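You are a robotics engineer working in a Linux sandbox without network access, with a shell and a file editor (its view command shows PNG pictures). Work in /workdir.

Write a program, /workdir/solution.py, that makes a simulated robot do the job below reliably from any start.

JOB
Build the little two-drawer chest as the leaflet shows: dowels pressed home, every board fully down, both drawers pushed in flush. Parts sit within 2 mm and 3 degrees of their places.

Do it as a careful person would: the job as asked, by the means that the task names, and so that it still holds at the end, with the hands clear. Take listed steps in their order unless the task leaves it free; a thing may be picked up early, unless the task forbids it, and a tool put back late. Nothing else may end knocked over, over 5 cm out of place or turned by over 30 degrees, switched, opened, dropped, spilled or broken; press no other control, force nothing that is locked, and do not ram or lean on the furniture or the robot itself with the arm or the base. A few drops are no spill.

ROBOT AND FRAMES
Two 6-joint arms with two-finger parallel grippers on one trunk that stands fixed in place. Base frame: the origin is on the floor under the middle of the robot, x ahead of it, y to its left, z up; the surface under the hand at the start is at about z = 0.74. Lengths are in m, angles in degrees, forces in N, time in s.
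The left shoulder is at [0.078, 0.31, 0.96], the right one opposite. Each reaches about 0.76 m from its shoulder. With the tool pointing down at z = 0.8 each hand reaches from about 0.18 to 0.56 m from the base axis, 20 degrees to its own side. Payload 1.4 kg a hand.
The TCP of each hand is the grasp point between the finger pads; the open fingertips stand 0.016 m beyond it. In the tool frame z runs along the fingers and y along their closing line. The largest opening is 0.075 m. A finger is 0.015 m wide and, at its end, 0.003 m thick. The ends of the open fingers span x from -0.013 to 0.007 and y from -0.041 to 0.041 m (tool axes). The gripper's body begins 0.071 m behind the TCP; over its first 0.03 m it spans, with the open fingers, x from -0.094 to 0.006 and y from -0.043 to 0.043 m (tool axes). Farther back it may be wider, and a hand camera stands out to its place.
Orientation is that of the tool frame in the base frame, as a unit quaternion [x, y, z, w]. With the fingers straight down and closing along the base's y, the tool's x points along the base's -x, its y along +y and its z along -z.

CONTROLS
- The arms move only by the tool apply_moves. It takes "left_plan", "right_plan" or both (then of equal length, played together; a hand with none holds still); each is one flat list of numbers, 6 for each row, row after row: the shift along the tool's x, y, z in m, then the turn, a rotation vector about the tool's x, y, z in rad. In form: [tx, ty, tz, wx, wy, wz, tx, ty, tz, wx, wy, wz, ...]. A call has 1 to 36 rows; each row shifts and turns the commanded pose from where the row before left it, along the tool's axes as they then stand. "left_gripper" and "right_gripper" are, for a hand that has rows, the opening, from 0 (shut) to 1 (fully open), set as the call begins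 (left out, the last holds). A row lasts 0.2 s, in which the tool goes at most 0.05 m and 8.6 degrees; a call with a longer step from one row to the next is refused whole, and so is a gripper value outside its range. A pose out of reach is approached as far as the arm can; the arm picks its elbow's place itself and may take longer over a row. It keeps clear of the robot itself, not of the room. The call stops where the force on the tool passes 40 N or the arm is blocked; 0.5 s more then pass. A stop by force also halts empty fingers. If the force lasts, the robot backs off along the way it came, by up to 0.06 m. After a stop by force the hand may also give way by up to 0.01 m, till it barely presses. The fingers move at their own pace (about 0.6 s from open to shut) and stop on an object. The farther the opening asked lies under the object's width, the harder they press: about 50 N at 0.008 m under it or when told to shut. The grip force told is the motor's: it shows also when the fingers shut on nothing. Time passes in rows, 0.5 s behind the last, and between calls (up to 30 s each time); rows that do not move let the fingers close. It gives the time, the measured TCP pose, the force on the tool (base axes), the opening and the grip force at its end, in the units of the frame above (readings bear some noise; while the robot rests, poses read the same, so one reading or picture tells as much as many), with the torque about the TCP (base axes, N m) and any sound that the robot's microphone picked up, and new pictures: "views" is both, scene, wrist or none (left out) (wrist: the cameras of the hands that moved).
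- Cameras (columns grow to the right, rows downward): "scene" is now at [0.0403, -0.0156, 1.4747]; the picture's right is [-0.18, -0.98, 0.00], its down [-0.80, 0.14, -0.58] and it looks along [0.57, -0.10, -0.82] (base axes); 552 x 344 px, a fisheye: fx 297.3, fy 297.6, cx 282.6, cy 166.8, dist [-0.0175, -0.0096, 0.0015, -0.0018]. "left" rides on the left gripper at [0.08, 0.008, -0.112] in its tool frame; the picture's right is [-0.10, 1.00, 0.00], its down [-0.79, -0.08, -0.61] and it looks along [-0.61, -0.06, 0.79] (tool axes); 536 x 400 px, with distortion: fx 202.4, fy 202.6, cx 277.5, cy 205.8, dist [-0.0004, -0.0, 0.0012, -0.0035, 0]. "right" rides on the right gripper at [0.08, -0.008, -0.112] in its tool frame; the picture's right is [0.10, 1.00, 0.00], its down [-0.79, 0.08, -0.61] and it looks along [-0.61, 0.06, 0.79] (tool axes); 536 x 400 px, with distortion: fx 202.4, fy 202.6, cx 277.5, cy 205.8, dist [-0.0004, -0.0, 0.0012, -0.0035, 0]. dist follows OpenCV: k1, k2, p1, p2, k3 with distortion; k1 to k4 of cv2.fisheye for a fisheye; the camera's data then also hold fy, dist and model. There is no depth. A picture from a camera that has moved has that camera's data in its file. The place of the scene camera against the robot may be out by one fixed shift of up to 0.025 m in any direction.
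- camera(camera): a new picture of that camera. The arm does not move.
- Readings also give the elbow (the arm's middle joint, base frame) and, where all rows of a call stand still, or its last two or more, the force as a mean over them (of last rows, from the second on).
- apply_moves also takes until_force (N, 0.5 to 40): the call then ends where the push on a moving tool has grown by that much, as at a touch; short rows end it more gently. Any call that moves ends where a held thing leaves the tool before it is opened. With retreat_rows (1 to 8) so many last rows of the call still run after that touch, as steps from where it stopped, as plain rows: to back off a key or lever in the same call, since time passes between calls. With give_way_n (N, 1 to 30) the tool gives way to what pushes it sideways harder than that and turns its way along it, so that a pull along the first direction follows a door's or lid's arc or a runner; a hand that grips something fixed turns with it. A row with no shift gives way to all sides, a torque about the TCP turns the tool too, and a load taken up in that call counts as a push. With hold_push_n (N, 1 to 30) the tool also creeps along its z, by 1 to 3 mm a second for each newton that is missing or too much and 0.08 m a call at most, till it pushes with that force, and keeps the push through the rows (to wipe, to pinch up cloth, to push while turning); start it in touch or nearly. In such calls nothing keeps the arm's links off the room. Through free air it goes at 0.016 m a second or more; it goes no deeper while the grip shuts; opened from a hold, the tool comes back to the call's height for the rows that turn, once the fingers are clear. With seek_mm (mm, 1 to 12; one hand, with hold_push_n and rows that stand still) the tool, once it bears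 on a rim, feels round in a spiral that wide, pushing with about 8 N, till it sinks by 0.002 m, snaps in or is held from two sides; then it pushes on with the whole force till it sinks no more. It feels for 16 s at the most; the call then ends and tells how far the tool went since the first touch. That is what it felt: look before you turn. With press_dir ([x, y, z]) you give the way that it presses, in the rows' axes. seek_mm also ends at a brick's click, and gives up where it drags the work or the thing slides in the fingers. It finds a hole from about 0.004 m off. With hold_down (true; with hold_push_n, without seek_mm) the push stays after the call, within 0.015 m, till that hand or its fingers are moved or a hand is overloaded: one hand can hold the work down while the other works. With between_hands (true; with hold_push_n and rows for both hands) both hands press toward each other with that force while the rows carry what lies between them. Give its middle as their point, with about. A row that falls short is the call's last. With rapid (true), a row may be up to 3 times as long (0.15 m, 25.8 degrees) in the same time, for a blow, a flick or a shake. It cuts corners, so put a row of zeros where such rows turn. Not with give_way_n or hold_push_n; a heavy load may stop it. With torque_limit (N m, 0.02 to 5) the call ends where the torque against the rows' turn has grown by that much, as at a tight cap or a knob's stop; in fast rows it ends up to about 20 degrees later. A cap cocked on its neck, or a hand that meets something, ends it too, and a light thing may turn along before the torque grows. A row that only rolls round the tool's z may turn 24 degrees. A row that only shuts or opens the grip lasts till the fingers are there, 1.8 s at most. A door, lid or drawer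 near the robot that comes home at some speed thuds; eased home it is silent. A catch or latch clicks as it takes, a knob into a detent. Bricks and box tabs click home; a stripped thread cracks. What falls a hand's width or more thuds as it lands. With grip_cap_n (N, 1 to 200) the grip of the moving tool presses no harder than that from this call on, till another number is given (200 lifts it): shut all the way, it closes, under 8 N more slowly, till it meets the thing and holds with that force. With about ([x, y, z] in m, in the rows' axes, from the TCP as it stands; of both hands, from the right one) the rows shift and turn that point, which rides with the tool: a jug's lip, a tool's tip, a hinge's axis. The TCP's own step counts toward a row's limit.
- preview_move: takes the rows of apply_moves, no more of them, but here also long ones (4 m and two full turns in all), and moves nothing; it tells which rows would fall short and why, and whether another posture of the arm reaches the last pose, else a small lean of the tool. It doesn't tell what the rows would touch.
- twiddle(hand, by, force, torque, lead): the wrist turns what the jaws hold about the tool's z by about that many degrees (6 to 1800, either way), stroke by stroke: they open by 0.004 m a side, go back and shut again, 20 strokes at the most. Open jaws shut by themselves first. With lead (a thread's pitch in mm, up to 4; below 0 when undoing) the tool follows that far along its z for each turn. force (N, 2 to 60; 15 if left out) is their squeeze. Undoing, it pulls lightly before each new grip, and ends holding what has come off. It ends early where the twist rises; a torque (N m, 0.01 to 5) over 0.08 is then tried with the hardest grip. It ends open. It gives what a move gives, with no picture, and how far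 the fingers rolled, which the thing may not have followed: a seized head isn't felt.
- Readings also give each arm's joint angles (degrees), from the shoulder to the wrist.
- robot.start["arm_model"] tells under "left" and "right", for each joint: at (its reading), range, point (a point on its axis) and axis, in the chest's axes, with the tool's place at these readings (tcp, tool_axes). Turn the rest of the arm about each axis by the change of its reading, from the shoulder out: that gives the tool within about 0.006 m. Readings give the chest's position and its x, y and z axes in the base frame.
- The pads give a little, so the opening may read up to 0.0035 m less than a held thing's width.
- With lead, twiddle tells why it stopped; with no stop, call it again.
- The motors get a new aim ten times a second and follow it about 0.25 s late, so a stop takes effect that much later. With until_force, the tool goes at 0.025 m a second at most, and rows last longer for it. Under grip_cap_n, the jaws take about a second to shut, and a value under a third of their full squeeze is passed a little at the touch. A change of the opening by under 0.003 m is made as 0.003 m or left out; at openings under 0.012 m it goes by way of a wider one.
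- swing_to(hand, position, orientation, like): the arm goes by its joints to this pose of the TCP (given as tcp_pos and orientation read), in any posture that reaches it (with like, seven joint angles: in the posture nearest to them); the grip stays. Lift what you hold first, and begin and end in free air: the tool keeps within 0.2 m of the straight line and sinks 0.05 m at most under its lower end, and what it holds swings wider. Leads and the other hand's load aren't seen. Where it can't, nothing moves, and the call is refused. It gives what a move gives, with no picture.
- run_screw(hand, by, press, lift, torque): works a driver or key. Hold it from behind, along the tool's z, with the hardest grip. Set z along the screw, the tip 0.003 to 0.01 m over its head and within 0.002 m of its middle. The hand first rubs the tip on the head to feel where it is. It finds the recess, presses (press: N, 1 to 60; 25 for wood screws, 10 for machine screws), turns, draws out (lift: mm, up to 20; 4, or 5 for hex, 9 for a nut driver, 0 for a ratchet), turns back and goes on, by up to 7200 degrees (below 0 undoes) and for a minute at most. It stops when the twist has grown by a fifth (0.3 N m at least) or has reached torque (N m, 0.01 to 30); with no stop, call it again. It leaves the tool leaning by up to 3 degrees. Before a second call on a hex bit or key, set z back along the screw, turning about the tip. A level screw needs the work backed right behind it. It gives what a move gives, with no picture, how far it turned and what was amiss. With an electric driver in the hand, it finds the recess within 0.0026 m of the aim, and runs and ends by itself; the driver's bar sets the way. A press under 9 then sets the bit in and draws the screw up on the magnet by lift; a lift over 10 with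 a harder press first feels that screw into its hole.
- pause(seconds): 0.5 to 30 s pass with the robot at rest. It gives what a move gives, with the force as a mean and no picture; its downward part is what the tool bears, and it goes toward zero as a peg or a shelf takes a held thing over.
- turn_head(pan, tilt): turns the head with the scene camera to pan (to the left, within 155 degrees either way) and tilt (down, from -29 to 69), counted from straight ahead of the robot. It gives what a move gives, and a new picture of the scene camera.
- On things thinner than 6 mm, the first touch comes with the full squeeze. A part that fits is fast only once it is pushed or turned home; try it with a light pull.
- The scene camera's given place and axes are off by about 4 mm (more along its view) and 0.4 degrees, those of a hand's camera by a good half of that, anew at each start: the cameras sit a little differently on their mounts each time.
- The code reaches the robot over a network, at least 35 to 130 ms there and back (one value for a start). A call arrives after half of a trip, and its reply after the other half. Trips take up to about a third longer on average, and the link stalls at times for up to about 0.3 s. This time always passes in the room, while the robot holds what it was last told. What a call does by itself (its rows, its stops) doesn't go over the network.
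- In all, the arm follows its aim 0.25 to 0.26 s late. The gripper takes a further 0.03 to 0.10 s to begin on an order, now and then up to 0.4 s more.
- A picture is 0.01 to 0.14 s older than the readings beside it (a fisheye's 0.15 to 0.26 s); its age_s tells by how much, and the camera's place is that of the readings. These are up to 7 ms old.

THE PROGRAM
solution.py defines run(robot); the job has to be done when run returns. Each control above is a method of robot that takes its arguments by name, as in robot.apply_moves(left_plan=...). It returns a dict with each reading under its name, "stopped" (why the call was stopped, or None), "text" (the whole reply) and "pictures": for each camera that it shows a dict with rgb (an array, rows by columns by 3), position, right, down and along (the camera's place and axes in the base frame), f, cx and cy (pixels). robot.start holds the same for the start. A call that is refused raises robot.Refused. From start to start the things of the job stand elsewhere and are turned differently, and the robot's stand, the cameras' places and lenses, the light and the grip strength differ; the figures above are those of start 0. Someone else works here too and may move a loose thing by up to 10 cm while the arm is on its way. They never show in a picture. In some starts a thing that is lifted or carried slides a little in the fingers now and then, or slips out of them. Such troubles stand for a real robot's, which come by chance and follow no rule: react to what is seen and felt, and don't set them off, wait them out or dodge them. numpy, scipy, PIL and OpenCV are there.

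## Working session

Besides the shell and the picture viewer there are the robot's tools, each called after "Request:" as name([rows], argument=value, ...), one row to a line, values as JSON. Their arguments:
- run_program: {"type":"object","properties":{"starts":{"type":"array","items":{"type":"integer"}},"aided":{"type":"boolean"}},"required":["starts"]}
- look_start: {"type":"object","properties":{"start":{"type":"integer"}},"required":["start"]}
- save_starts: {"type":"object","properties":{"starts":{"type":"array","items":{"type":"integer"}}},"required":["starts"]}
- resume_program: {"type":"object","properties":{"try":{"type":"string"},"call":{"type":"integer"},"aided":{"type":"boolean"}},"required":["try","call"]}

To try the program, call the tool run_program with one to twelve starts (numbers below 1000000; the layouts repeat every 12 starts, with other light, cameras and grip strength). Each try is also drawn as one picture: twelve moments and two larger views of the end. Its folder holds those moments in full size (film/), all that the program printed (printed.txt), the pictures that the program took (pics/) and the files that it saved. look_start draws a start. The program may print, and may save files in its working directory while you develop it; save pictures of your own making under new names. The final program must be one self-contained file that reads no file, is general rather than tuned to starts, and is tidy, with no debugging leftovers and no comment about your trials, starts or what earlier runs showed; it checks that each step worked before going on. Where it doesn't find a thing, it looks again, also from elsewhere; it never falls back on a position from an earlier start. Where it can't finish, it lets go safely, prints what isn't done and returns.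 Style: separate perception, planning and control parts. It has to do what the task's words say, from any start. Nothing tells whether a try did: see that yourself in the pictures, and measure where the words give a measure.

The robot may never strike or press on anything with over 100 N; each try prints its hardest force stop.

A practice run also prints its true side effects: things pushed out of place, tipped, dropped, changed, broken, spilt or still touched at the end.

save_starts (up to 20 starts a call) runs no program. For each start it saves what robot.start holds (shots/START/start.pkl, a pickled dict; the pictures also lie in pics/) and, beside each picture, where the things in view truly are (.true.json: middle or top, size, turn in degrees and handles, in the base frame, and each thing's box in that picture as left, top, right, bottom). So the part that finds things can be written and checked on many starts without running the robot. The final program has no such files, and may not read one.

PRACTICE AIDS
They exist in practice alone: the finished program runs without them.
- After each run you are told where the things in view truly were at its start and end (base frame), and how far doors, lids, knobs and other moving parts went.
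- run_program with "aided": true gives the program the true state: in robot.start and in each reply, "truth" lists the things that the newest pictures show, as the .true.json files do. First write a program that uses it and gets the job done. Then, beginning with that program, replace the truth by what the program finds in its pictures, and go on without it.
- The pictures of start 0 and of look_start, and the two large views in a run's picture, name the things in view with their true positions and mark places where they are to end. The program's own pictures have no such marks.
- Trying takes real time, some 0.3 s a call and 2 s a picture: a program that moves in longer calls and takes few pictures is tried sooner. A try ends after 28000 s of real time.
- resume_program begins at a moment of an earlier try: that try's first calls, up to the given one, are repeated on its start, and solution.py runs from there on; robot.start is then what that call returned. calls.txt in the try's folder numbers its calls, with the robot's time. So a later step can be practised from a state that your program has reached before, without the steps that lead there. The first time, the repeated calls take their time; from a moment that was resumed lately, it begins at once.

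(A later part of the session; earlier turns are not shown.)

```bash
cd /workdir; cat src/h_planner.py
```

```text
# ======================================================================================
# Planning: room to move, routes, grasps, meetings of the hands, and views
# ======================================================================================

class Space:
    """Tells how far a hand, with what it carries, stays from some obstacles."""

    BOXES = make_hand('', 0, None).boxes
    HAND = np.vstack([surface(lo, hi, min(0.005 + 0.2 * (TIP - hi[2]), 0.017)) for lo, hi, _ in BOXES])
    OPENS = np.vstack([np.tile([0, np.sign(lo[1] + hi[1]) / 2, 0], (len(surface(lo, hi, min(0.005 + 0.2 * (TIP - hi[2]), 0.017))), 1))
                       for lo, hi, _ in BOXES])

    def __init__(self, obstacles, load=None):
        self.solids = Solids(obstacles)
        self.points, self.opens = self.HAND, self.OPENS
        self.margin = 0.03 * (TIP - self.HAND[:, 2])
        if load:
            carried = apply(load.grip, load.shell())
            self.points, self.opens = np.vstack([self.points, carried]), np.vstack([self.opens, 0 * carried])
            self.margin = np.r_[self.margin, np.zeros(len(carried))]

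    def cloud(self, tools, opening):
        return apply(tools, self.points + np.asarray(opening)[..., None, None] * self.opens)

    def clearance(self, tools, opening, far=0.035):
        return (self.solids.distance(self.cloud(tools, opening), far) - self.margin).min(axis=-1)

    def leeway(self, tools, opening):
        """How far off sideways a hand may be when it comes down to these poses."""
        lower = np.zeros(self.margin.shape + (3,))
        lower[:, 2] = self.margin
        return np.min([(self.solids.distance(self.cloud(raised(tools, up), opening) - lower, 0.01, 8) - self.margin / 2).min(axis=-1)
                       for up in (0, 0.025)], axis=0)


def safety(leeway):
    """A score for the room to be off: 0 if ample, less if tight, falling fast once there is none."""
    return np.interp(leeway / MM, [-100, -2, 0, 1, 2, 3, 4], [-300, -16, -8, -4.5, -2, -0.6, 0])


def comfort(q):
    """A score for joint angles: 0 well inside their limits, less near them, minus infinity beyond."""
    room = joint_room(q)
    return np.where(room > 0, 3 * np.sqrt(np.clip(room / (12 * DEG), 0, 1)) - 3, -np.inf)


class Choice:
    """A chosen way to hold something; the tool's pose is in the frame of the grips it came from."""

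    def __init__(self, score=-np.inf, hand=None, tool=None, opening=0.0, width=0.0):
        self.score, self.hand, self.tool, self.opening, self.width = score, hand, tool, opening, width

    def __bool__(self):
        return bool(self.score > -14)


def best_of(choices):
    return max(choices, key=lambda choice: choice.score, default=Choice())


def other(hand):
    return HANDS[1 - HANDS.index(hand)]


class Planner:
    def __init__(self, world, cal, arms):
        self.world, self.cal, self.arms = world, cal, arms
        self.random = np.random.default_rng(0)

    def tool(self, hand):
        return self.cal.tool(hand, self.arms[hand].q, self.arms[hand].sense)

    def hand(self, hand):
        return make_hand(hand, self.arms[hand].width, self.tool(hand))

    def things(self, ignore=()):
        """All that stands on the table."""
        return [part for part in [self.world.room, *self.world.parts()] if not part.hand and part not in ignore]

    def space(self, hand):
        """The room that a hand has now, with its load, among the things and the other hand."""
        beside = [part for part in (self.hand(other(hand)), self.world.load(other(hand))) if part]
        return Space(self.things() + beside, self.world.load(hand))

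    def near(self, hand, tool):
        """Whether the other hand is near a pose of this one, or near its way there."""
        way = np.linspace(self.tool(hand)[:3, 3], tool[:3, 3], 6)
        return np.linalg.norm((way - self.tool(other(hand))[:3, 3])[:, :2], axis=1).min() < 0.3

    def ease(self, hand, tools, rise=0.03):
        """The comfort of the joints at some tool poses and above them."""
        return np.minimum(comfort(self.cal.joints(hand, tools)), comfort(self.cal.joints(hand, raised(tools, rise))) + 1)

    def lifted(self, hand, q, height):
        """Joint angles that put the tool higher, drawn in and tilted as far as that takes."""
        tool = self.cal.tool(hand, q)
        outward = self.cal.board()[:3, :3].T @ [np.cos(q[0]), np.sin(q[0]), 0]
        options = [pose(tool[:3, 3] + height * ([0, 0, 1] - inward * outward),
                        rot_about(tilt * DEG * np.cross(outward, [0, 0, 1])) @ tool[:3, :3])
                   for tilt in (0, 8, 16, 26, 38) for inward in (0, 0.4, 1)]
        joints = self.cal.joints(hand, np.array(options))
        return joints[np.argmax(joint_room(joints) > min(0, joint_room(q)))]

    def route(self, hand, goal, opening):
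        """Joint angles along a free way to the goal, and the clearance at each."""
        start, space = self.arms[hand].q, self.space(hand)
        ends = space.clearance(self.cal.tool(hand, np.array([start, goal])), opening).min() - 0.001
        ups = [[[self.lifted(hand, q, h) for h in (0.025, 0.05, 0.09, 0.13)[:n]] for n in range(5)] for q in (start, goal)]
        ways = [[start, *a, *b[::-1], goal] for a in ups[0] for b in ups[1]]
        for _ in range(30):
            a, b = (up[self.random.integers(1, 5)] for up in ups)
            via = (a[-1] + b[-1]) / 2 + self.random.normal([0, -10, -5, 0, 0, 0], [12, 12, 15, 20, 15, 20]) * DEG
            ways.append([start, *a, np.clip(via, JOINT_LOW, JOINT_HIGH), *b[::-1], goal])
        levers = np.array([0.4, 0.4, 0.35, 0.25, 0.18, 0.12])
        lengths = [np.linalg.norm(np.diff(way, axis=0) * levers, axis=1) for way in ways]
        best, lowest = None, np.inf
        for i in np.argsort([length.sum() for length in lengths]):
            if lengths[i].sum() < lowest and np.all(np.isfinite(ways[i])):
                path = np.vstack([start] + [np.linspace(a, b, int(length / 0.015) + 2)[1:]
                                            for a, b, length in zip(ways[i], ways[i][1:], lengths[i])])
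                clear = space.clearance(self.cal.tool(hand, path), opening)
                cost = lengths[i].sum() * (1 + 25 * np.mean(np.square(np.maximum(1 - clear / 0.025, 0))))
                cost += 1000 * max(min(ends, 0.004) - clear.min(), 0)
                if clear.min() > min(ends, 0.001) and cost < lowest:
                    best, lowest = (path, clear), cost
        if best is None:
            raise Trouble(f'the {hand} hand finds no free way')
        return best

    def choose(self, hand, grips, places, ignore=()):
        """The best of the grips for a part that is to be taken or left at each of some places."""
        tools = np.array(places)[:, None] @ grips.tools
        scores = grips.merits + self.ease(hand, tools).sum(axis=0)
        space, best = Space(self.things(ignore)), Choice()
        order = np.argsort(-scores)
        for batch in np.array_split(order, len(order) // 12 + 1):
            if len(batch) and scores[batch[0]] > max(best.score, -14):
                rated = scores[batch] + safety(space.leeway(tools[:, batch], grips.opening).min(axis=0))
                best = best_of([best, Choice(rated.max(), hand, grips.tools[batch[rated.argmax()]], grips.opening, grips.width)])
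        return best

    def either(self, grips, places, ignore=()):
        return best_of([self.choose(hand, grips, places, ignore) for hand in HANDS])

    def vacant(self, part, places):
        """Those of some places where a part would stand free."""
        around, shell = Solids(self.things([part])), part.shell()
        return (place for place in places if around.distance(apply(raised(place, 0.003), shell), 0.01, 4).min() > 0.005)

    def handle(self, hand, moved):
        """The best hold on the work board for a hand that is to go along with it."""
        room, choices = Space([self.world.room]), []
        for grips in map(copy.copy, HANDLES[hand]):
            ends = moved @ grips.tools
            grips.merits = grips.merits / 3 + self.ease(hand, ends) + safety(room.clearance(raised(ends, 0.03), grips.opening) - 0.02)
            choices.append(self.choose(hand, grips, [np.eye(4)]))
        return best_of(choices)

    def relay(self, giver, part, grips, goals):
        """Two grips, back to back, for a long wall: one to take it up, and one for the other hand to take it through its goals."""
        along, pairs = grips.tools[:, 0, 3], [(Choice(), Choice())]
        outward = grips.tools[:, 0, 0] * along > 0
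        for least in (0.04, 0.06, 0.08, 0.095):
            first = self.choose(giver, grips.only(outward & (along < -least)), [part.pose], [part])
            if first:
                apart = Space([make_hand(giver, grips.opening, first.tool)]).clearance(grips.tools, grips.opening) > 0.015
                pairs.append((first, self.choose(other(giver), grips.only(outward & (along > 0) & apart), goals, [part])))
        return max(pairs, key=lambda pair: pair[0].score / 3 + pair[1].score)

    def rendezvous(self, part, choice):
        """Where a held part is best offered to the other hand, upright."""
        draws = self.random.uniform([-0.15, -0.25, 0.04, -np.pi], [0.15, 0.25, 0.16, np.pi], (4000, 4))
        places = np.array([pose(draw[:3], rot_z(draw[3])) for draw in draws])
        giving, taking = places @ inverse(part.grip), places @ choice.tool
        rooms = [joint_room(self.cal.joints(hand, tools))
                 for hand, tools in ((part.hand, giving), (choice.hand, taking), (choice.hand, raised(taking, 0.05)))]
        giver, taker = Space(self.things(), part), Space(self.things())
        for i in np.argsort(-np.min(rooms, axis=0))[:300]:
            if min(room[i] for room in rooms) > 0 and min(giver.clearance(giving[i], 0.01), taker.clearance(taking[i], 0.02)) > 0.02:
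                return places[i]
        raise Trouble(f'the hands find no place to pass the {part.name}')

    def transfer(self, part, last_grips, goals, grips, stages):
        """The grip that takes a part through its goals or, if none does well, to a stage where it is taken anew."""
        direct = self.either(last_grips, [part.pose, *goals], [part])
        if direct.score > -2.5 or not stages:
            return direct, None

        def rough(ways, places):
            return max((ways.merits + self.ease(hand, np.array(places)[:, None] @ ways.tools).sum(axis=0)).max() for hand in HANDS)

        best = direct.score, direct, None
        for stage in sorted(self.vacant(part, stages), key=lambda stage: -rough(grips, [part.pose, stage]) - rough(last_grips, [stage, *goals]))[:6]:
            first = self.either(grips, [part.pose, stage], [part])
            score = first.score / 3 + self.either(last_grips, [stage, *goals], [part]).score - 1.5
            best = max(best, (score, first, stage), key=lambda option: option[0])
        return best[1:]

    def search(self, hand, make, low, high, ignore):
        """The best of a family of grips, by a random search that narrows round the good ones."""
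        space = Space(self.things(ignore))
        settings, kept = self.random.uniform(low, high, (500, len(low))), []
        for width in (0.1, 0.06, 0.04, 0.02, 0):
            tools, openings, tolerances, merits = (np.array(column) for column in zip(*map(make, settings)))
            scores = merits + self.ease(hand, tools)
            hopeful = np.argsort(-scores - safety(tolerances))[:70 if kept else 160]
            hopeful = hopeful[np.isfinite(scores[hopeful])]
            if len(hopeful):
                leeways = np.minimum(space.leeway(tools[hopeful], openings[hopeful]), tolerances[hopeful])
                kept += zip(scores[hopeful] + safety(leeways), hopeful, settings[hopeful], tools[hopeful], openings[hopeful])
            kept = sorted(kept, key=lambda entry: -entry[0])[:round(4 + 80 * width)]
            if not kept:
                return Choice()
            parents = np.array([entry[2] for entry in kept])[self.random.integers(len(kept), size=100)]
            reach = width * np.r_[2, np.subtract(high, low)[1:]]
            settings = np.clip(parents + self.random.normal(size=parents.shape) * reach, low, high)
        return Choice(kept[0][0], hand, *kept[0][3:])

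    def squeeze(self, hand, dowel, ignore=()):
        """The best way for a hand to take a lying dowel at all."""
        return self.search(hand, lambda settings: squeeze_grip(dowel, settings), [-3.5, -28 * DEG, -10 * DEG, -0.008, -0.003, 0.004],
                           [3.5, 50 * DEG, 10 * DEG, 0.008, 0.003, 0.011], [dowel, *ignore])

    def nudge(self, hand, dowel):
        """The best push to bring a lying dowel nearer to an arm and clear of other things."""
        shoulders = apply(inverse(self.cal.board()), np.array(list(SHOULDER.values())))
        beside = Solids(self.things([dowel])[1:])

        def remoteness(point):
            reach = np.linalg.norm((point - shoulders)[:, :2], axis=1).min()
            return max(reach - 0.58, 0) - beside.distance(point + [0, 0, 0.004], 0.03, 20)

        here = remoteness(dowel.pose[:3, 3])

        def stroke(settings):
            azimuth, tilt, side = settings
            tool, way = nudge_stroke(dowel, azimuth, tilt, np.sign(side) * 75 * DEG + side * 25 * DEG)
            gain = here - remoteness(dowel.pose[:3, 3] + NUDGE * way)
            merit = np.interp(gain / NUDGE, [-1, 0.1, 0.3, 1], [-30, -12, -6, 0])
            return tool, 0.0, 0.004, merit - 8 * abs(tool[2, 0]) - 0.25 * max(tilt / DEG - 54, 0)

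        return self.search(hand, stroke, [-3.5, 0, -1], [3.5, 60 * DEG, 1], [dowel])

    def meeting(self, dowel, leans, overlap):
        """Poses of giver and taker for passing a held dowel, and the taker's lean; the overlap shrinks if it must."""
        giver, taker = dowel.hand, other(dowel.hand)
        hands, space = Space([make_hand(giver, 0.016, np.eye(4))]), Space(self.things())
        for overlap in np.arange(overlap, 0.008, -0.001):
            offsets = np.vstack([spun(dowel.grip @ FLIP) @ inverse(axial_grip(lean, overlap)) for lean in leans])
            gaps = (hands.solids.distance(hands.cloud(offsets, 0.018)) - 5 * hands.margin).min(axis=1)
            if np.sum(gaps > 0.0015) >= 4:
                break
        side = 1 if giver == 'left' else -1
        low, high = np.array([[0.32, -0.15, 0.86, -110, -10, -110], [0.5, 0.15, 1.06, 10, 100, 110]])
        draws = self.random.uniform(low, high, (3000, 6))
        for width in (0.08, 0.03, 0):
            tools = inverse(self.cal.board()) @ np.array([
                pose(d[:3], tool_axes(side * d[3] * DEG, d[4] * DEG, d[5] * DEG)) for d in draws])[:, None]
            takers = tools @ offsets
            scores = np.where(gaps > 0, 400 * np.minimum(gaps, 0.003), -np.inf) - 8 * tools[..., 2, 3]
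            scores += comfort(self.cal.joints(taker, shifted(takers, 0.05 * (tools @ dowel.grip)[..., :3, 2])))
            for hand, T in ((giver, tools), (taker, takers)):
                q, camera = self.cal.joints(hand, T), T @ inverse(self.cal.fingers[hand])
                scores += comfort(q) - np.nan_to_num(np.abs(q[..., 4]) + 0.3 * np.abs(q[..., 5]))
                scores += np.minimum(-camera[..., 2, 2], 0.4)
                scores += 60 * np.minimum(np.minimum(camera[..., 2, 3], apply(T, -TOOL)[..., 2] - 0.03) - 0.13, 0)
            parents = draws[np.argsort(-scores.max(axis=1))[:30]]
            draws = np.clip(np.repeat(parents, 25, axis=0) + self.random.normal(size=(750, 6)) * width * (high - low), low, high)
        for flat in np.argsort(-scores, axis=None)[:2000:5]:
            i, j = np.unravel_index(flat, scores.shape)
            if np.isfinite(scores[i, j]) and space.clearance(np.array([tools[i, 0], takers[i, j]]), 0.02, 0.06).min() > 0.025:
                return tools[i, 0], takers[i, j], leans[j * len(leans) // len(offsets)]
        return None

    def view(self, hand, points, weights):
        """The tool pose whose camera shows most of some weighted points, and how much that is."""
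        count, base = 500, self.cal.board()
        aims = points[self.random.choice(len(points), count, p=weights / weights.sum())]
        draws = self.random.uniform([-70, -10, -100, 0.13], [70, 45, 100, 0.26], (count, 4))
        seat = inverse(self.cal.fingers[hand])
        tools = []
        for aim, (swing, tilt, roll, distance) in zip(aims, draws):
            outward = aim - apply(inverse(base), SHOULDER[hand])
            R = tool_axes(np.arctan2(outward[1], outward[0]) + swing * DEG, tilt * DEG, roll * DEG)
            ray = unit([self.random.uniform(-0.5, 0.5), self.random.uniform(0.1, 0.6), 1])
            tools.append(pose(aim - R @ apply(seat, distance * ray), R))
        tools = np.array(tools)
        joints = self.cal.joints(hand, tools)
        tools, joints = (values[joint_room(joints) > 3 * DEG] for values in (tools, joints))
        local = apply(inverse(tools @ seat), points)
        framed = np.all(np.abs(local[..., :2]) < [1.15, 0.85] * local[..., 2:], axis=-1)
        worth = framed * weights * np.minimum(1, 0.18 / np.maximum(np.linalg.norm(local, axis=-1), 0.01)) ** 2
        near = np.exp(-0.15 * np.linalg.norm(joints - self.arms[hand].q, axis=1))
        space, best, tried = Space(self.things(), self.world.load(hand)), (None, 0), 0
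        for i in np.argsort(-worth.sum(axis=1) * near):
            if tried > 40 or worth[i].sum() * near[i] <= best[1]:
                break
            if space.clearance(tools[i], self.arms[hand].width) > 0.02:
                tried += 1
                eye = (tools[i] @ seat)[:3, 3]
                solids = Solids(self.things()[1:] + [make_hand(hand, self.arms[hand].width, tools[i])])
                gain = worth[i][solids.cast(eye, points - eye)[0] > 0.98].sum() * near[i]
                if gain > best[1]:
                    best = tools[i], gain
        return best
```

```bash
cd /workdir; cat src/i_control.py src/j_survey.py
```

```text
# ======================================================================================
# Control: moving the soft arms, gripping, pressing and looking
# ======================================================================================

def rows_along(hand, joints):
    tools = [forward(q, hand) for q in joints]
    return np.array([step_between(a, b) for a, b in zip(tools, tools[1:])])


def paced(paths, steps):
    """Joint angles, row by row, along the hands' paths: with given row lengths, starting and ending gently."""
    moves = np.array([rows_along(hand, path) for hand, path in paths.items()])
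    sizes = np.maximum(np.linalg.norm(moves[..., :3], axis=2), np.linalg.norm(moves[..., 3:], axis=2) / 3.2).max(axis=0)
    run = np.r_[0, np.cumsum(sizes / steps + 1e-9)]
    for count in itertools.count(1):
        speeds = np.minimum(1, np.minimum(np.arange(1, count + 1) / 2, np.arange(count, 0, -1) / 3))
        if speeds.sum() >= run[-1]:
            break
    marks = np.r_[0, np.cumsum(speeds), speeds.sum()] * run[-1] / speeds.sum()
    return {hand: np.array([np.interp(marks, run, column) for column in path.T]).T for hand, path in paths.items()}


def parked(hand):
    """Joint angles that keep a hand out of the way and out of the scene camera's view."""
    side = 1 if hand == 'left' else -1
    return backward(pose([0.28, side * 0.53, 0.97], tool_axes(side * 20 * DEG, 15 * DEG)), hand)


class Rig:
    """Works the robot, and keeps the world and the calibration in step with it."""

    def __init__(self, robot, world):
        self.robot, self.world = robot, world
        self.arms = {hand: Arm(hand, robot.start) for hand in HANDS}
        self.cal = Calibration({hand: inverse(forward(arm.q, hand)) @ Picture(robot.start['pictures'][hand]).given
                                for hand, arm in self.arms.items()})
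        self.plan = Planner(world, self.cal, self.arms)
        self.tool = self.plan.tool

    def call(self, name, **arguments):
        try:
            reply = getattr(self.robot, name)(**arguments)
        except self.robot.Refused as refusal:
            raise Trouble(f'{name} was refused: {refusal}')
        for hand, arm in self.arms.items():
            if hand + '_tcp_pos' in reply:
                moved = arm.read(reply)
                if moved > 0.15 * DEG:
                    self.cal.travelled(hand, moved)
        self.carry()
        return reply

    def carry(self):
        for part in self.world.parts():
            if part.hand:
                part.pose = self.tool(part.hand) @ part.grip

    def send(self, joints, opening=None, **options):
        """One call of rows through the joint angles of one or both hands; raises Trouble if they do not all run."""
        for hand, path in joints.items():
            options[hand + '_plan'] = rows_along(hand, path).ravel().tolist()
            if opening is not None:
                options[hand + '_gripper'] = float(np.clip(opening / FULL_OPENING, 0, 1))
            self.arms[hand].command = path[-1]
        try:
            reply = self.call('apply_moves', **options)
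            fault = reply['stopped'] or next((key for key in reply if 'hand out of reach' in key), None)
            if fault:
                raise Trouble(fault)
        except Trouble:
            for hand in joints:
                self.forget_command(hand)
            raise
        return reply

    def hold_still(self, *hands, rows=1, **options):
        return self.send({hand: [self.arms[hand].command] * (rows + 1) for hand in hands}, **options)

    def forget_command(self, hand):
        arm = self.arms[hand]
        arm.command, arm.command_known, arm.sag = arm.q, False, np.zeros(6)

    def follow(self, paths, steps, opening=None):
        joints = paced({hand: np.vstack([self.arms[hand].command, path]) for hand, path in paths.items()}, steps)
        for first in range(0, min(map(len, joints.values())) - 1, 36):
            self.send({hand: path[first:first + 37] for hand, path in joints.items()}, opening)

    def regain_command(self, hand):
        """Puts the command where the arm is, after a call that has left it unknown."""
        arm = self.arms[hand]
        if not arm.command_known:
            tool, arm.command = forward(arm.q, hand), arm.q
            self.call('swing_to', hand=hand, position=tool[:3, 3].tolist(),
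                      orientation=Rotation.from_matrix(tool[:3, :3]).as_quat().tolist())
            arm.command_known = True

    def move(self, hand, goal, opening=None):
        """Takes a hand to some joint angles, along a free way."""
        arm = self.arms[hand]
        if not np.all(np.isfinite(goal)):
            raise Trouble(f'the {hand} hand does not reach')
        self.regain_command(hand)
        path, clear = self.plan.route(hand, goal, max(arm.width, opening or 0))
        steps = np.clip(1.2 * np.minimum(clear[1:], clear[:-1]), 0.008, 0.03 if self.world.load(hand) else 0.04)
        fade = np.clip(np.linspace(4, -4, len(path)), 0, 1)[:, None]
        last = np.clip((path[-1] - path[max(-4, -len(path))]) / STICKING, -1, 1)
        path = path + fade * (arm.command - arm.q) + fade[::-1] * 0.8 * STICKING * last
        arm.sag = np.zeros(6)
        self.follow({hand: path[1:]}, steps, opening)

    def travel(self, hand, tool, opening=None):
        self.move(hand, self.cal.joints(hand, tool), opening)

    def park(self, *hands):
        for hand in hands:
            if np.abs(self.arms[hand].q - parked(hand)).max() > 5 * DEG:
                self.move(hand, parked(hand))

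    def course(self, hand, goal, force=(0, 0, 0), point=TIP_MIDDLE):
        """Commands that move a hand straight to a pose, leading each joint by its friction and by a force to be added."""
        self.regain_command(hand)
        arm = self.arms[hand]
        start, shares = self.tool(hand) @ pose(point), np.linspace(0, 1, 9)
        tools = np.array([blend(start, goal @ pose(point), share) for share in shares]) @ pose(-point)
        path = self.cal.joints(hand, tools, arm.sense)
        way = path[-1] - path[0]
        path += self.cal.joints(hand, goal, np.where(np.abs(way) > 0.15 * DEG, np.sign(way), arm.sense)) - path[-1]
        if not np.all(np.isfinite(path)):
            raise Trouble(f'the {hand} hand does not reach')
        moving = np.abs(way) > np.array([0.03, 0.03, 0.04, 0.06, 0.08, 0.25]) * DEG
        lead = arm.command - arm.q
        taut = (lead - arm.sag) * np.sign(way) > 0.5 * STICKING
        lead = np.where(moving & ~taut, arm.sag + STICKING * np.sign(way), lead)
        extra = jacobian(path[-1], hand, point)[:3].T @ self.cal.board()[:3, :3] @ force / STIFFNESS
        path = path[1:] + lead + shares[1:, None] * extra
        path[-1] = np.where(moving, path[-1], arm.command + extra)
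        return path

    def glide(self, hand, goal, step=0.008, **options):
        self.follow({hand: self.course(hand, goal, **options)}, step)

    def shove(self, hand, shift, step):
        """Shifts a hand's command, whatever the hand bears on."""
        command = forward(self.arms[hand].command, hand)
        shifts = np.linspace(0, 1, 5)[1:, None] * (self.cal.board()[:3, :3] @ shift)
        self.follow({hand: backward(np.array([shifted(command, shift) for shift in shifts]), hand)}, step)

    def error(self, hand, goal, point=TIP_MIDDLE):
        """How far a point of the hand is from where the goal puts it."""
        return apply(self.tool(hand), point) - apply(goal, point)

    def settle(self, hand, goal, point=TIP_MIDDLE, within=0.0008, tries=4, way=(0, 0, 1), turn=DEG):
        """Corrects a hand until a point of it is where the goal puts it; along a given way it may be further off."""
        for _ in range(tries):
            error = self.error(hand, goal, point)
            askew = np.linalg.norm(step_between(self.tool(hand), goal)[3:])
            if np.linalg.norm(error - 0.6 * (error @ way) * np.asarray(way)) < within and askew < turn:
                break
            self.glide(hand, goal, point=point)

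    def relax(self, *hands):
        """Takes back the commands to where the arms are, so that they no longer push."""
        for hand in hands:
            self.regain_command(hand)
        self.follow({hand: [self.arms[hand].q] for hand in hands}, 0.015)
        for hand in hands:
            self.arms[hand].sag = np.zeros(6)

    def rise(self, hand, height, step=0.01):
        """Lifts a hand straight up, or as nearly so as the arm can."""
        self.glide(hand, self.cal.tool(hand, self.plan.lifted(hand, self.arms[hand].q, height)), step)

    def press(self, hand, force, way=(0, 0, -1), rows=8, **options):
        """Presses along a direction of the board frame, and tells if something snapped home."""
        try:
            reply = self.call('apply_moves', hold_push_n=force, press_dir=(self.tool(hand)[:3, :3].T @ way).tolist(),
                              **{hand + '_plan': [0.0] * 6 * rows}, **options)
        finally:
            self.forget_command(hand)
        return 'snap' in str(reply.get('heard'))

    def set_fingers(self, hand, opening, **options):
        self.hold_still(hand, opening=opening, **options)
        return self.arms[hand].width

    def release(self, hand, opening):
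        load = self.world.load(hand)
        if load:
            load.hand = None
        self.set_fingers(hand, opening)

    def look(self, *hands):
        """Takes pictures and refines the calibration and the parts; tells the pictures and the parts seen."""
        reply = self.hold_still(*hands, views='wrist')
        pictures = [Picture(reply['pictures'][hand], hand) for hand in hands]
        for picture in pictures:
            arm = self.arms[picture.hand]
            picture.pose, picture.cov, _ = self.cal.expect(arm.hand, arm.q, arm.sense)
        blockers = [self.world.room] + [self.plan.hand(hand) for hand in HANDS]
        tools = {hand: self.tool(hand) for hand in HANDS}
        parts = self.world.parts()
        seen = refine(pictures, parts, parts[1:], blockers)
        for picture in pictures:
            picture.blockers, picture.solids = blockers, Solids(parts + blockers[1:])
            tools[picture.hand] = picture.pose @ self.cal.fingers[picture.hand]
            if picture.sound:
                self.cal.learn(picture.hand, self.arms[picture.hand].q, self.arms[picture.hand].sense, picture)
        for part in seen:
            if part.hand:
                part.grip = inverse(tools[part.hand]) @ part.pose
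        self.carry()
        return pictures, seen


# ======================================================================================
# The job: finding the board and the loose parts
# ======================================================================================

BOARD_LEVEL = 0.749
DRAWER_AREA = (-0.185, 0.3, -0.37, 0.37)
DOWEL_AREA = (-0.2, 0.42, -0.42, 0.42)
RESTING = spread(2, 2, 0.3, 0.3, 0.3, 3)
# Tool places (x, y toward the hand's side, z) and attitudes (swing, tilt, roll) for the first pictures.
FIRST_VIEWS = [(-0.03, 0.1, 0.2, 0, 15, 0), (0, 0.06, 0.17, 0, 25, 50), (-0.02, 0.12, 0.16, 0, 20, -50),
               (-0.05, 0.08, 0.15, 30, 25, 0), (-0.03, 0.12, 0.16, -25, 25, 0)]


class Survey:
    """Finds out where the board, the hands and the loose parts are."""

    def __init__(self, rig):
        self.rig, self.world, self.cal, self.plan = rig, rig.world, rig.cal, rig.plan
        self.board_seen = None

    def begin(self):
        self.rig.follow({hand: np.linspace(self.rig.arms[hand].q, parked(hand), 8)[1:] for hand in HANDS}, 0.04)
        self.overview()
        for hand in HANDS:
            self.calibrate(hand)

    def scene(self):
        """A scene picture that is fitted to the board, and the board's pose as this camera has it."""
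        for pan, tilt in ((6, 55), (0, 50), (18, 58), (-10, 60)):
            picture = Picture(self.rig.call('turn_head', pan=pan, tilt=tilt)['pictures']['scene'])
            rough = find_board(picture, BOARD_LEVEL)
            if rough is not None:
                self.world.room = self.world.room or make_room(rough[0, 3])
                picture.pose, picture.cov = inverse(rough) @ picture.given, spread(15, 15, 15, 0.8, 0.8, 0.8)
                known = [part for part in self.world.parts() if part not in self.world.drawers or part.home]
                picture.blockers = [self.world.room]
                refine([picture], known, [], picture.blockers)
                if picture.sound:
                    board = picture.given @ inverse(picture.pose)
                    return picture, pose([*board[:2, 3], BOARD_LEVEL], rot_z(heading(board)))
        raise Trouble('the work board is not in sight')

    def overview(self):
        """Places the board and the loose drawers by the scene camera."""
        picture, board = self.scene()
        if self.board_seen is None:
            self.cal.set_board(board, 15 * MM, 1.2 * DEG)
        self.board_seen = board
        self.world.drawers = [drawer for drawer in self.world.drawers if drawer.home or drawer.hand]
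        self.add_drawers(picture)

    def shift_board(self, board, shift, turn):
        self.world.room.pose = inverse(board) @ self.cal.board() @ self.world.room.pose
        self.cal.set_board(board, shift, turn)
        self.rig.carry()

    def add_drawers(self, picture):
        masks = []
        for _ in range(4):
            picture.solids, picture.free = Solids(self.world.parts() + masks), None
            place = spot_drawer(picture, DRAWER_AREA) if len(self.world.drawers) < 2 else None
            if place is None:
                break
            drawer = make_drawer(place)
            drawer.doubt(spread(5, 5, 2, 1.5, 1.5, 4))
            (self.world.drawers if confirm(picture, drawer, self.world.parts()) else masks).append(drawer)
            drawer.cov = drawer.cov + spread(1.5, 1.5, 0.5, 0.5, 0.5, 1)

    def calibrate(self, hand):
        side = 1 if hand == 'left' else -1
        sound, offsets = 0, []
        for x, y, z, swing, tilt, roll in FIRST_VIEWS:
            place = np.array([x, side * y, z])
            outward = unit((place - apply(inverse(self.cal.board()), SHOULDER[hand])) * [1, 1, 0])
            R = tool_axes(np.arctan2(outward[1], outward[0]) - side * swing * DEG, tilt * DEG, roll * DEG)
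            tools = np.array([pose(place - back * outward, R) for back in np.arange(0, 0.25, 0.01)])
            reachable = joint_room(self.cal.joints(hand, tools)) > 3 * DEG
            if reachable.any():
                self.rig.travel(hand, tools[reachable.argmax()], FULL_OPENING)
                picture = self.rig.look(hand)[0][0]
                sound += picture.sound
                offsets.append(spot_fingers(picture, self.rig.arms[hand].width, self.cal.fingers[hand]))
        self.rig.park(hand)
        offsets = [offset for offset in offsets if offset is not None]
        if sound < 3 or not offsets:
            raise Trouble(f'the {hand} camera does not make out the board and the fingers')
        self.cal.fingers[hand] = self.cal.fingers[hand] @ step_pose(np.median(offsets, axis=0))

    def look_at(self, points, weights, hands=HANDS):
        """Takes the picture that shows most of some weighted points."""
        views = {hand: self.plan.view(hand, points, weights) for hand in hands}
        hand = max(hands, key=lambda hand: views[hand][1])
        if views[hand][0] is None:
            raise Trouble('no hand can look there')
        if self.plan.near(hand, views[hand][0]):
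            self.rig.park(other(hand))
        self.rig.travel(hand, views[hand][0])
        return self.rig.look(hand)

    def update_dowels(self, picture, area=DOWEL_AREA):
        """Strikes out the loose dowels that a picture does not show where it should, and enters the new ones."""
        if not picture.sound:
            return
        for dowel in self.world.loose_dowels():
            looked, found = picture.counts.get(dowel, (0, 0))
            if looked >= 10 and found < 0.45 * looked:
                self.world.dowels.remove(dowel)
        picture.solids, picture.free = Solids(self.world.parts() + picture.blockers[1:]), None
        for place in spot_dowels([picture], self.plan.things(), area):
            dowel = make_dowel(place)
            dowel.doubt(spread(2, 2, 1, 3, 3, 8) if abs(place[2, 2]) < 0.5 else spread(1, 1, 3, 3, 3, 1))
            if confirm(picture, dowel, self.world.parts()) and stands_out(picture, dowel):
                axis, eye = apply(dowel.pose, [[0, 0, z] for z in (-0.008, 0, 0.008)]), picture.pose[:3, 3]
                twice = self.world.dowels and np.isfinite(Solids(self.world.dowels).cast(eye, axis - eye)[0]).any()
                if not twice and Solids(self.world.parts()).distance(axis).max() > 0.002:
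                    self.world.dowels.append(dowel)

    def find_dowels(self, wanted, near=None, views=12):
        """Looks round, first near the holder or a given point, until so many loose dowels are known."""
        points, open_ = resting_places(self.plan.things(), 0.008, DOWEL_AREA)
        points = points[open_]
        middle = np.c_[np.clip(points[:, 0], -0.12, 0.3), np.full(len(points), HOLDER_Y * MM)] if near is None else near[:2]
        weights = np.exp(-np.linalg.norm(points[:, :2] - middle, axis=1) / 0.05) * np.where(points[:, 2] > 0.03, 0.1, 1)
        pictures = []
        while len(self.world.loose_dowels()) < wanted and len(pictures) < views:
            some = self.plan.random.choice(len(points), 700, p=weights / weights.sum())
            pictures += self.look_at(points[some], np.ones(len(some)))[0]
            weights *= 1.02 - np.minimum(1, 1.5 * sight(pictures[-1], points)[1])
            self.update_dowels(pictures[-1])
```

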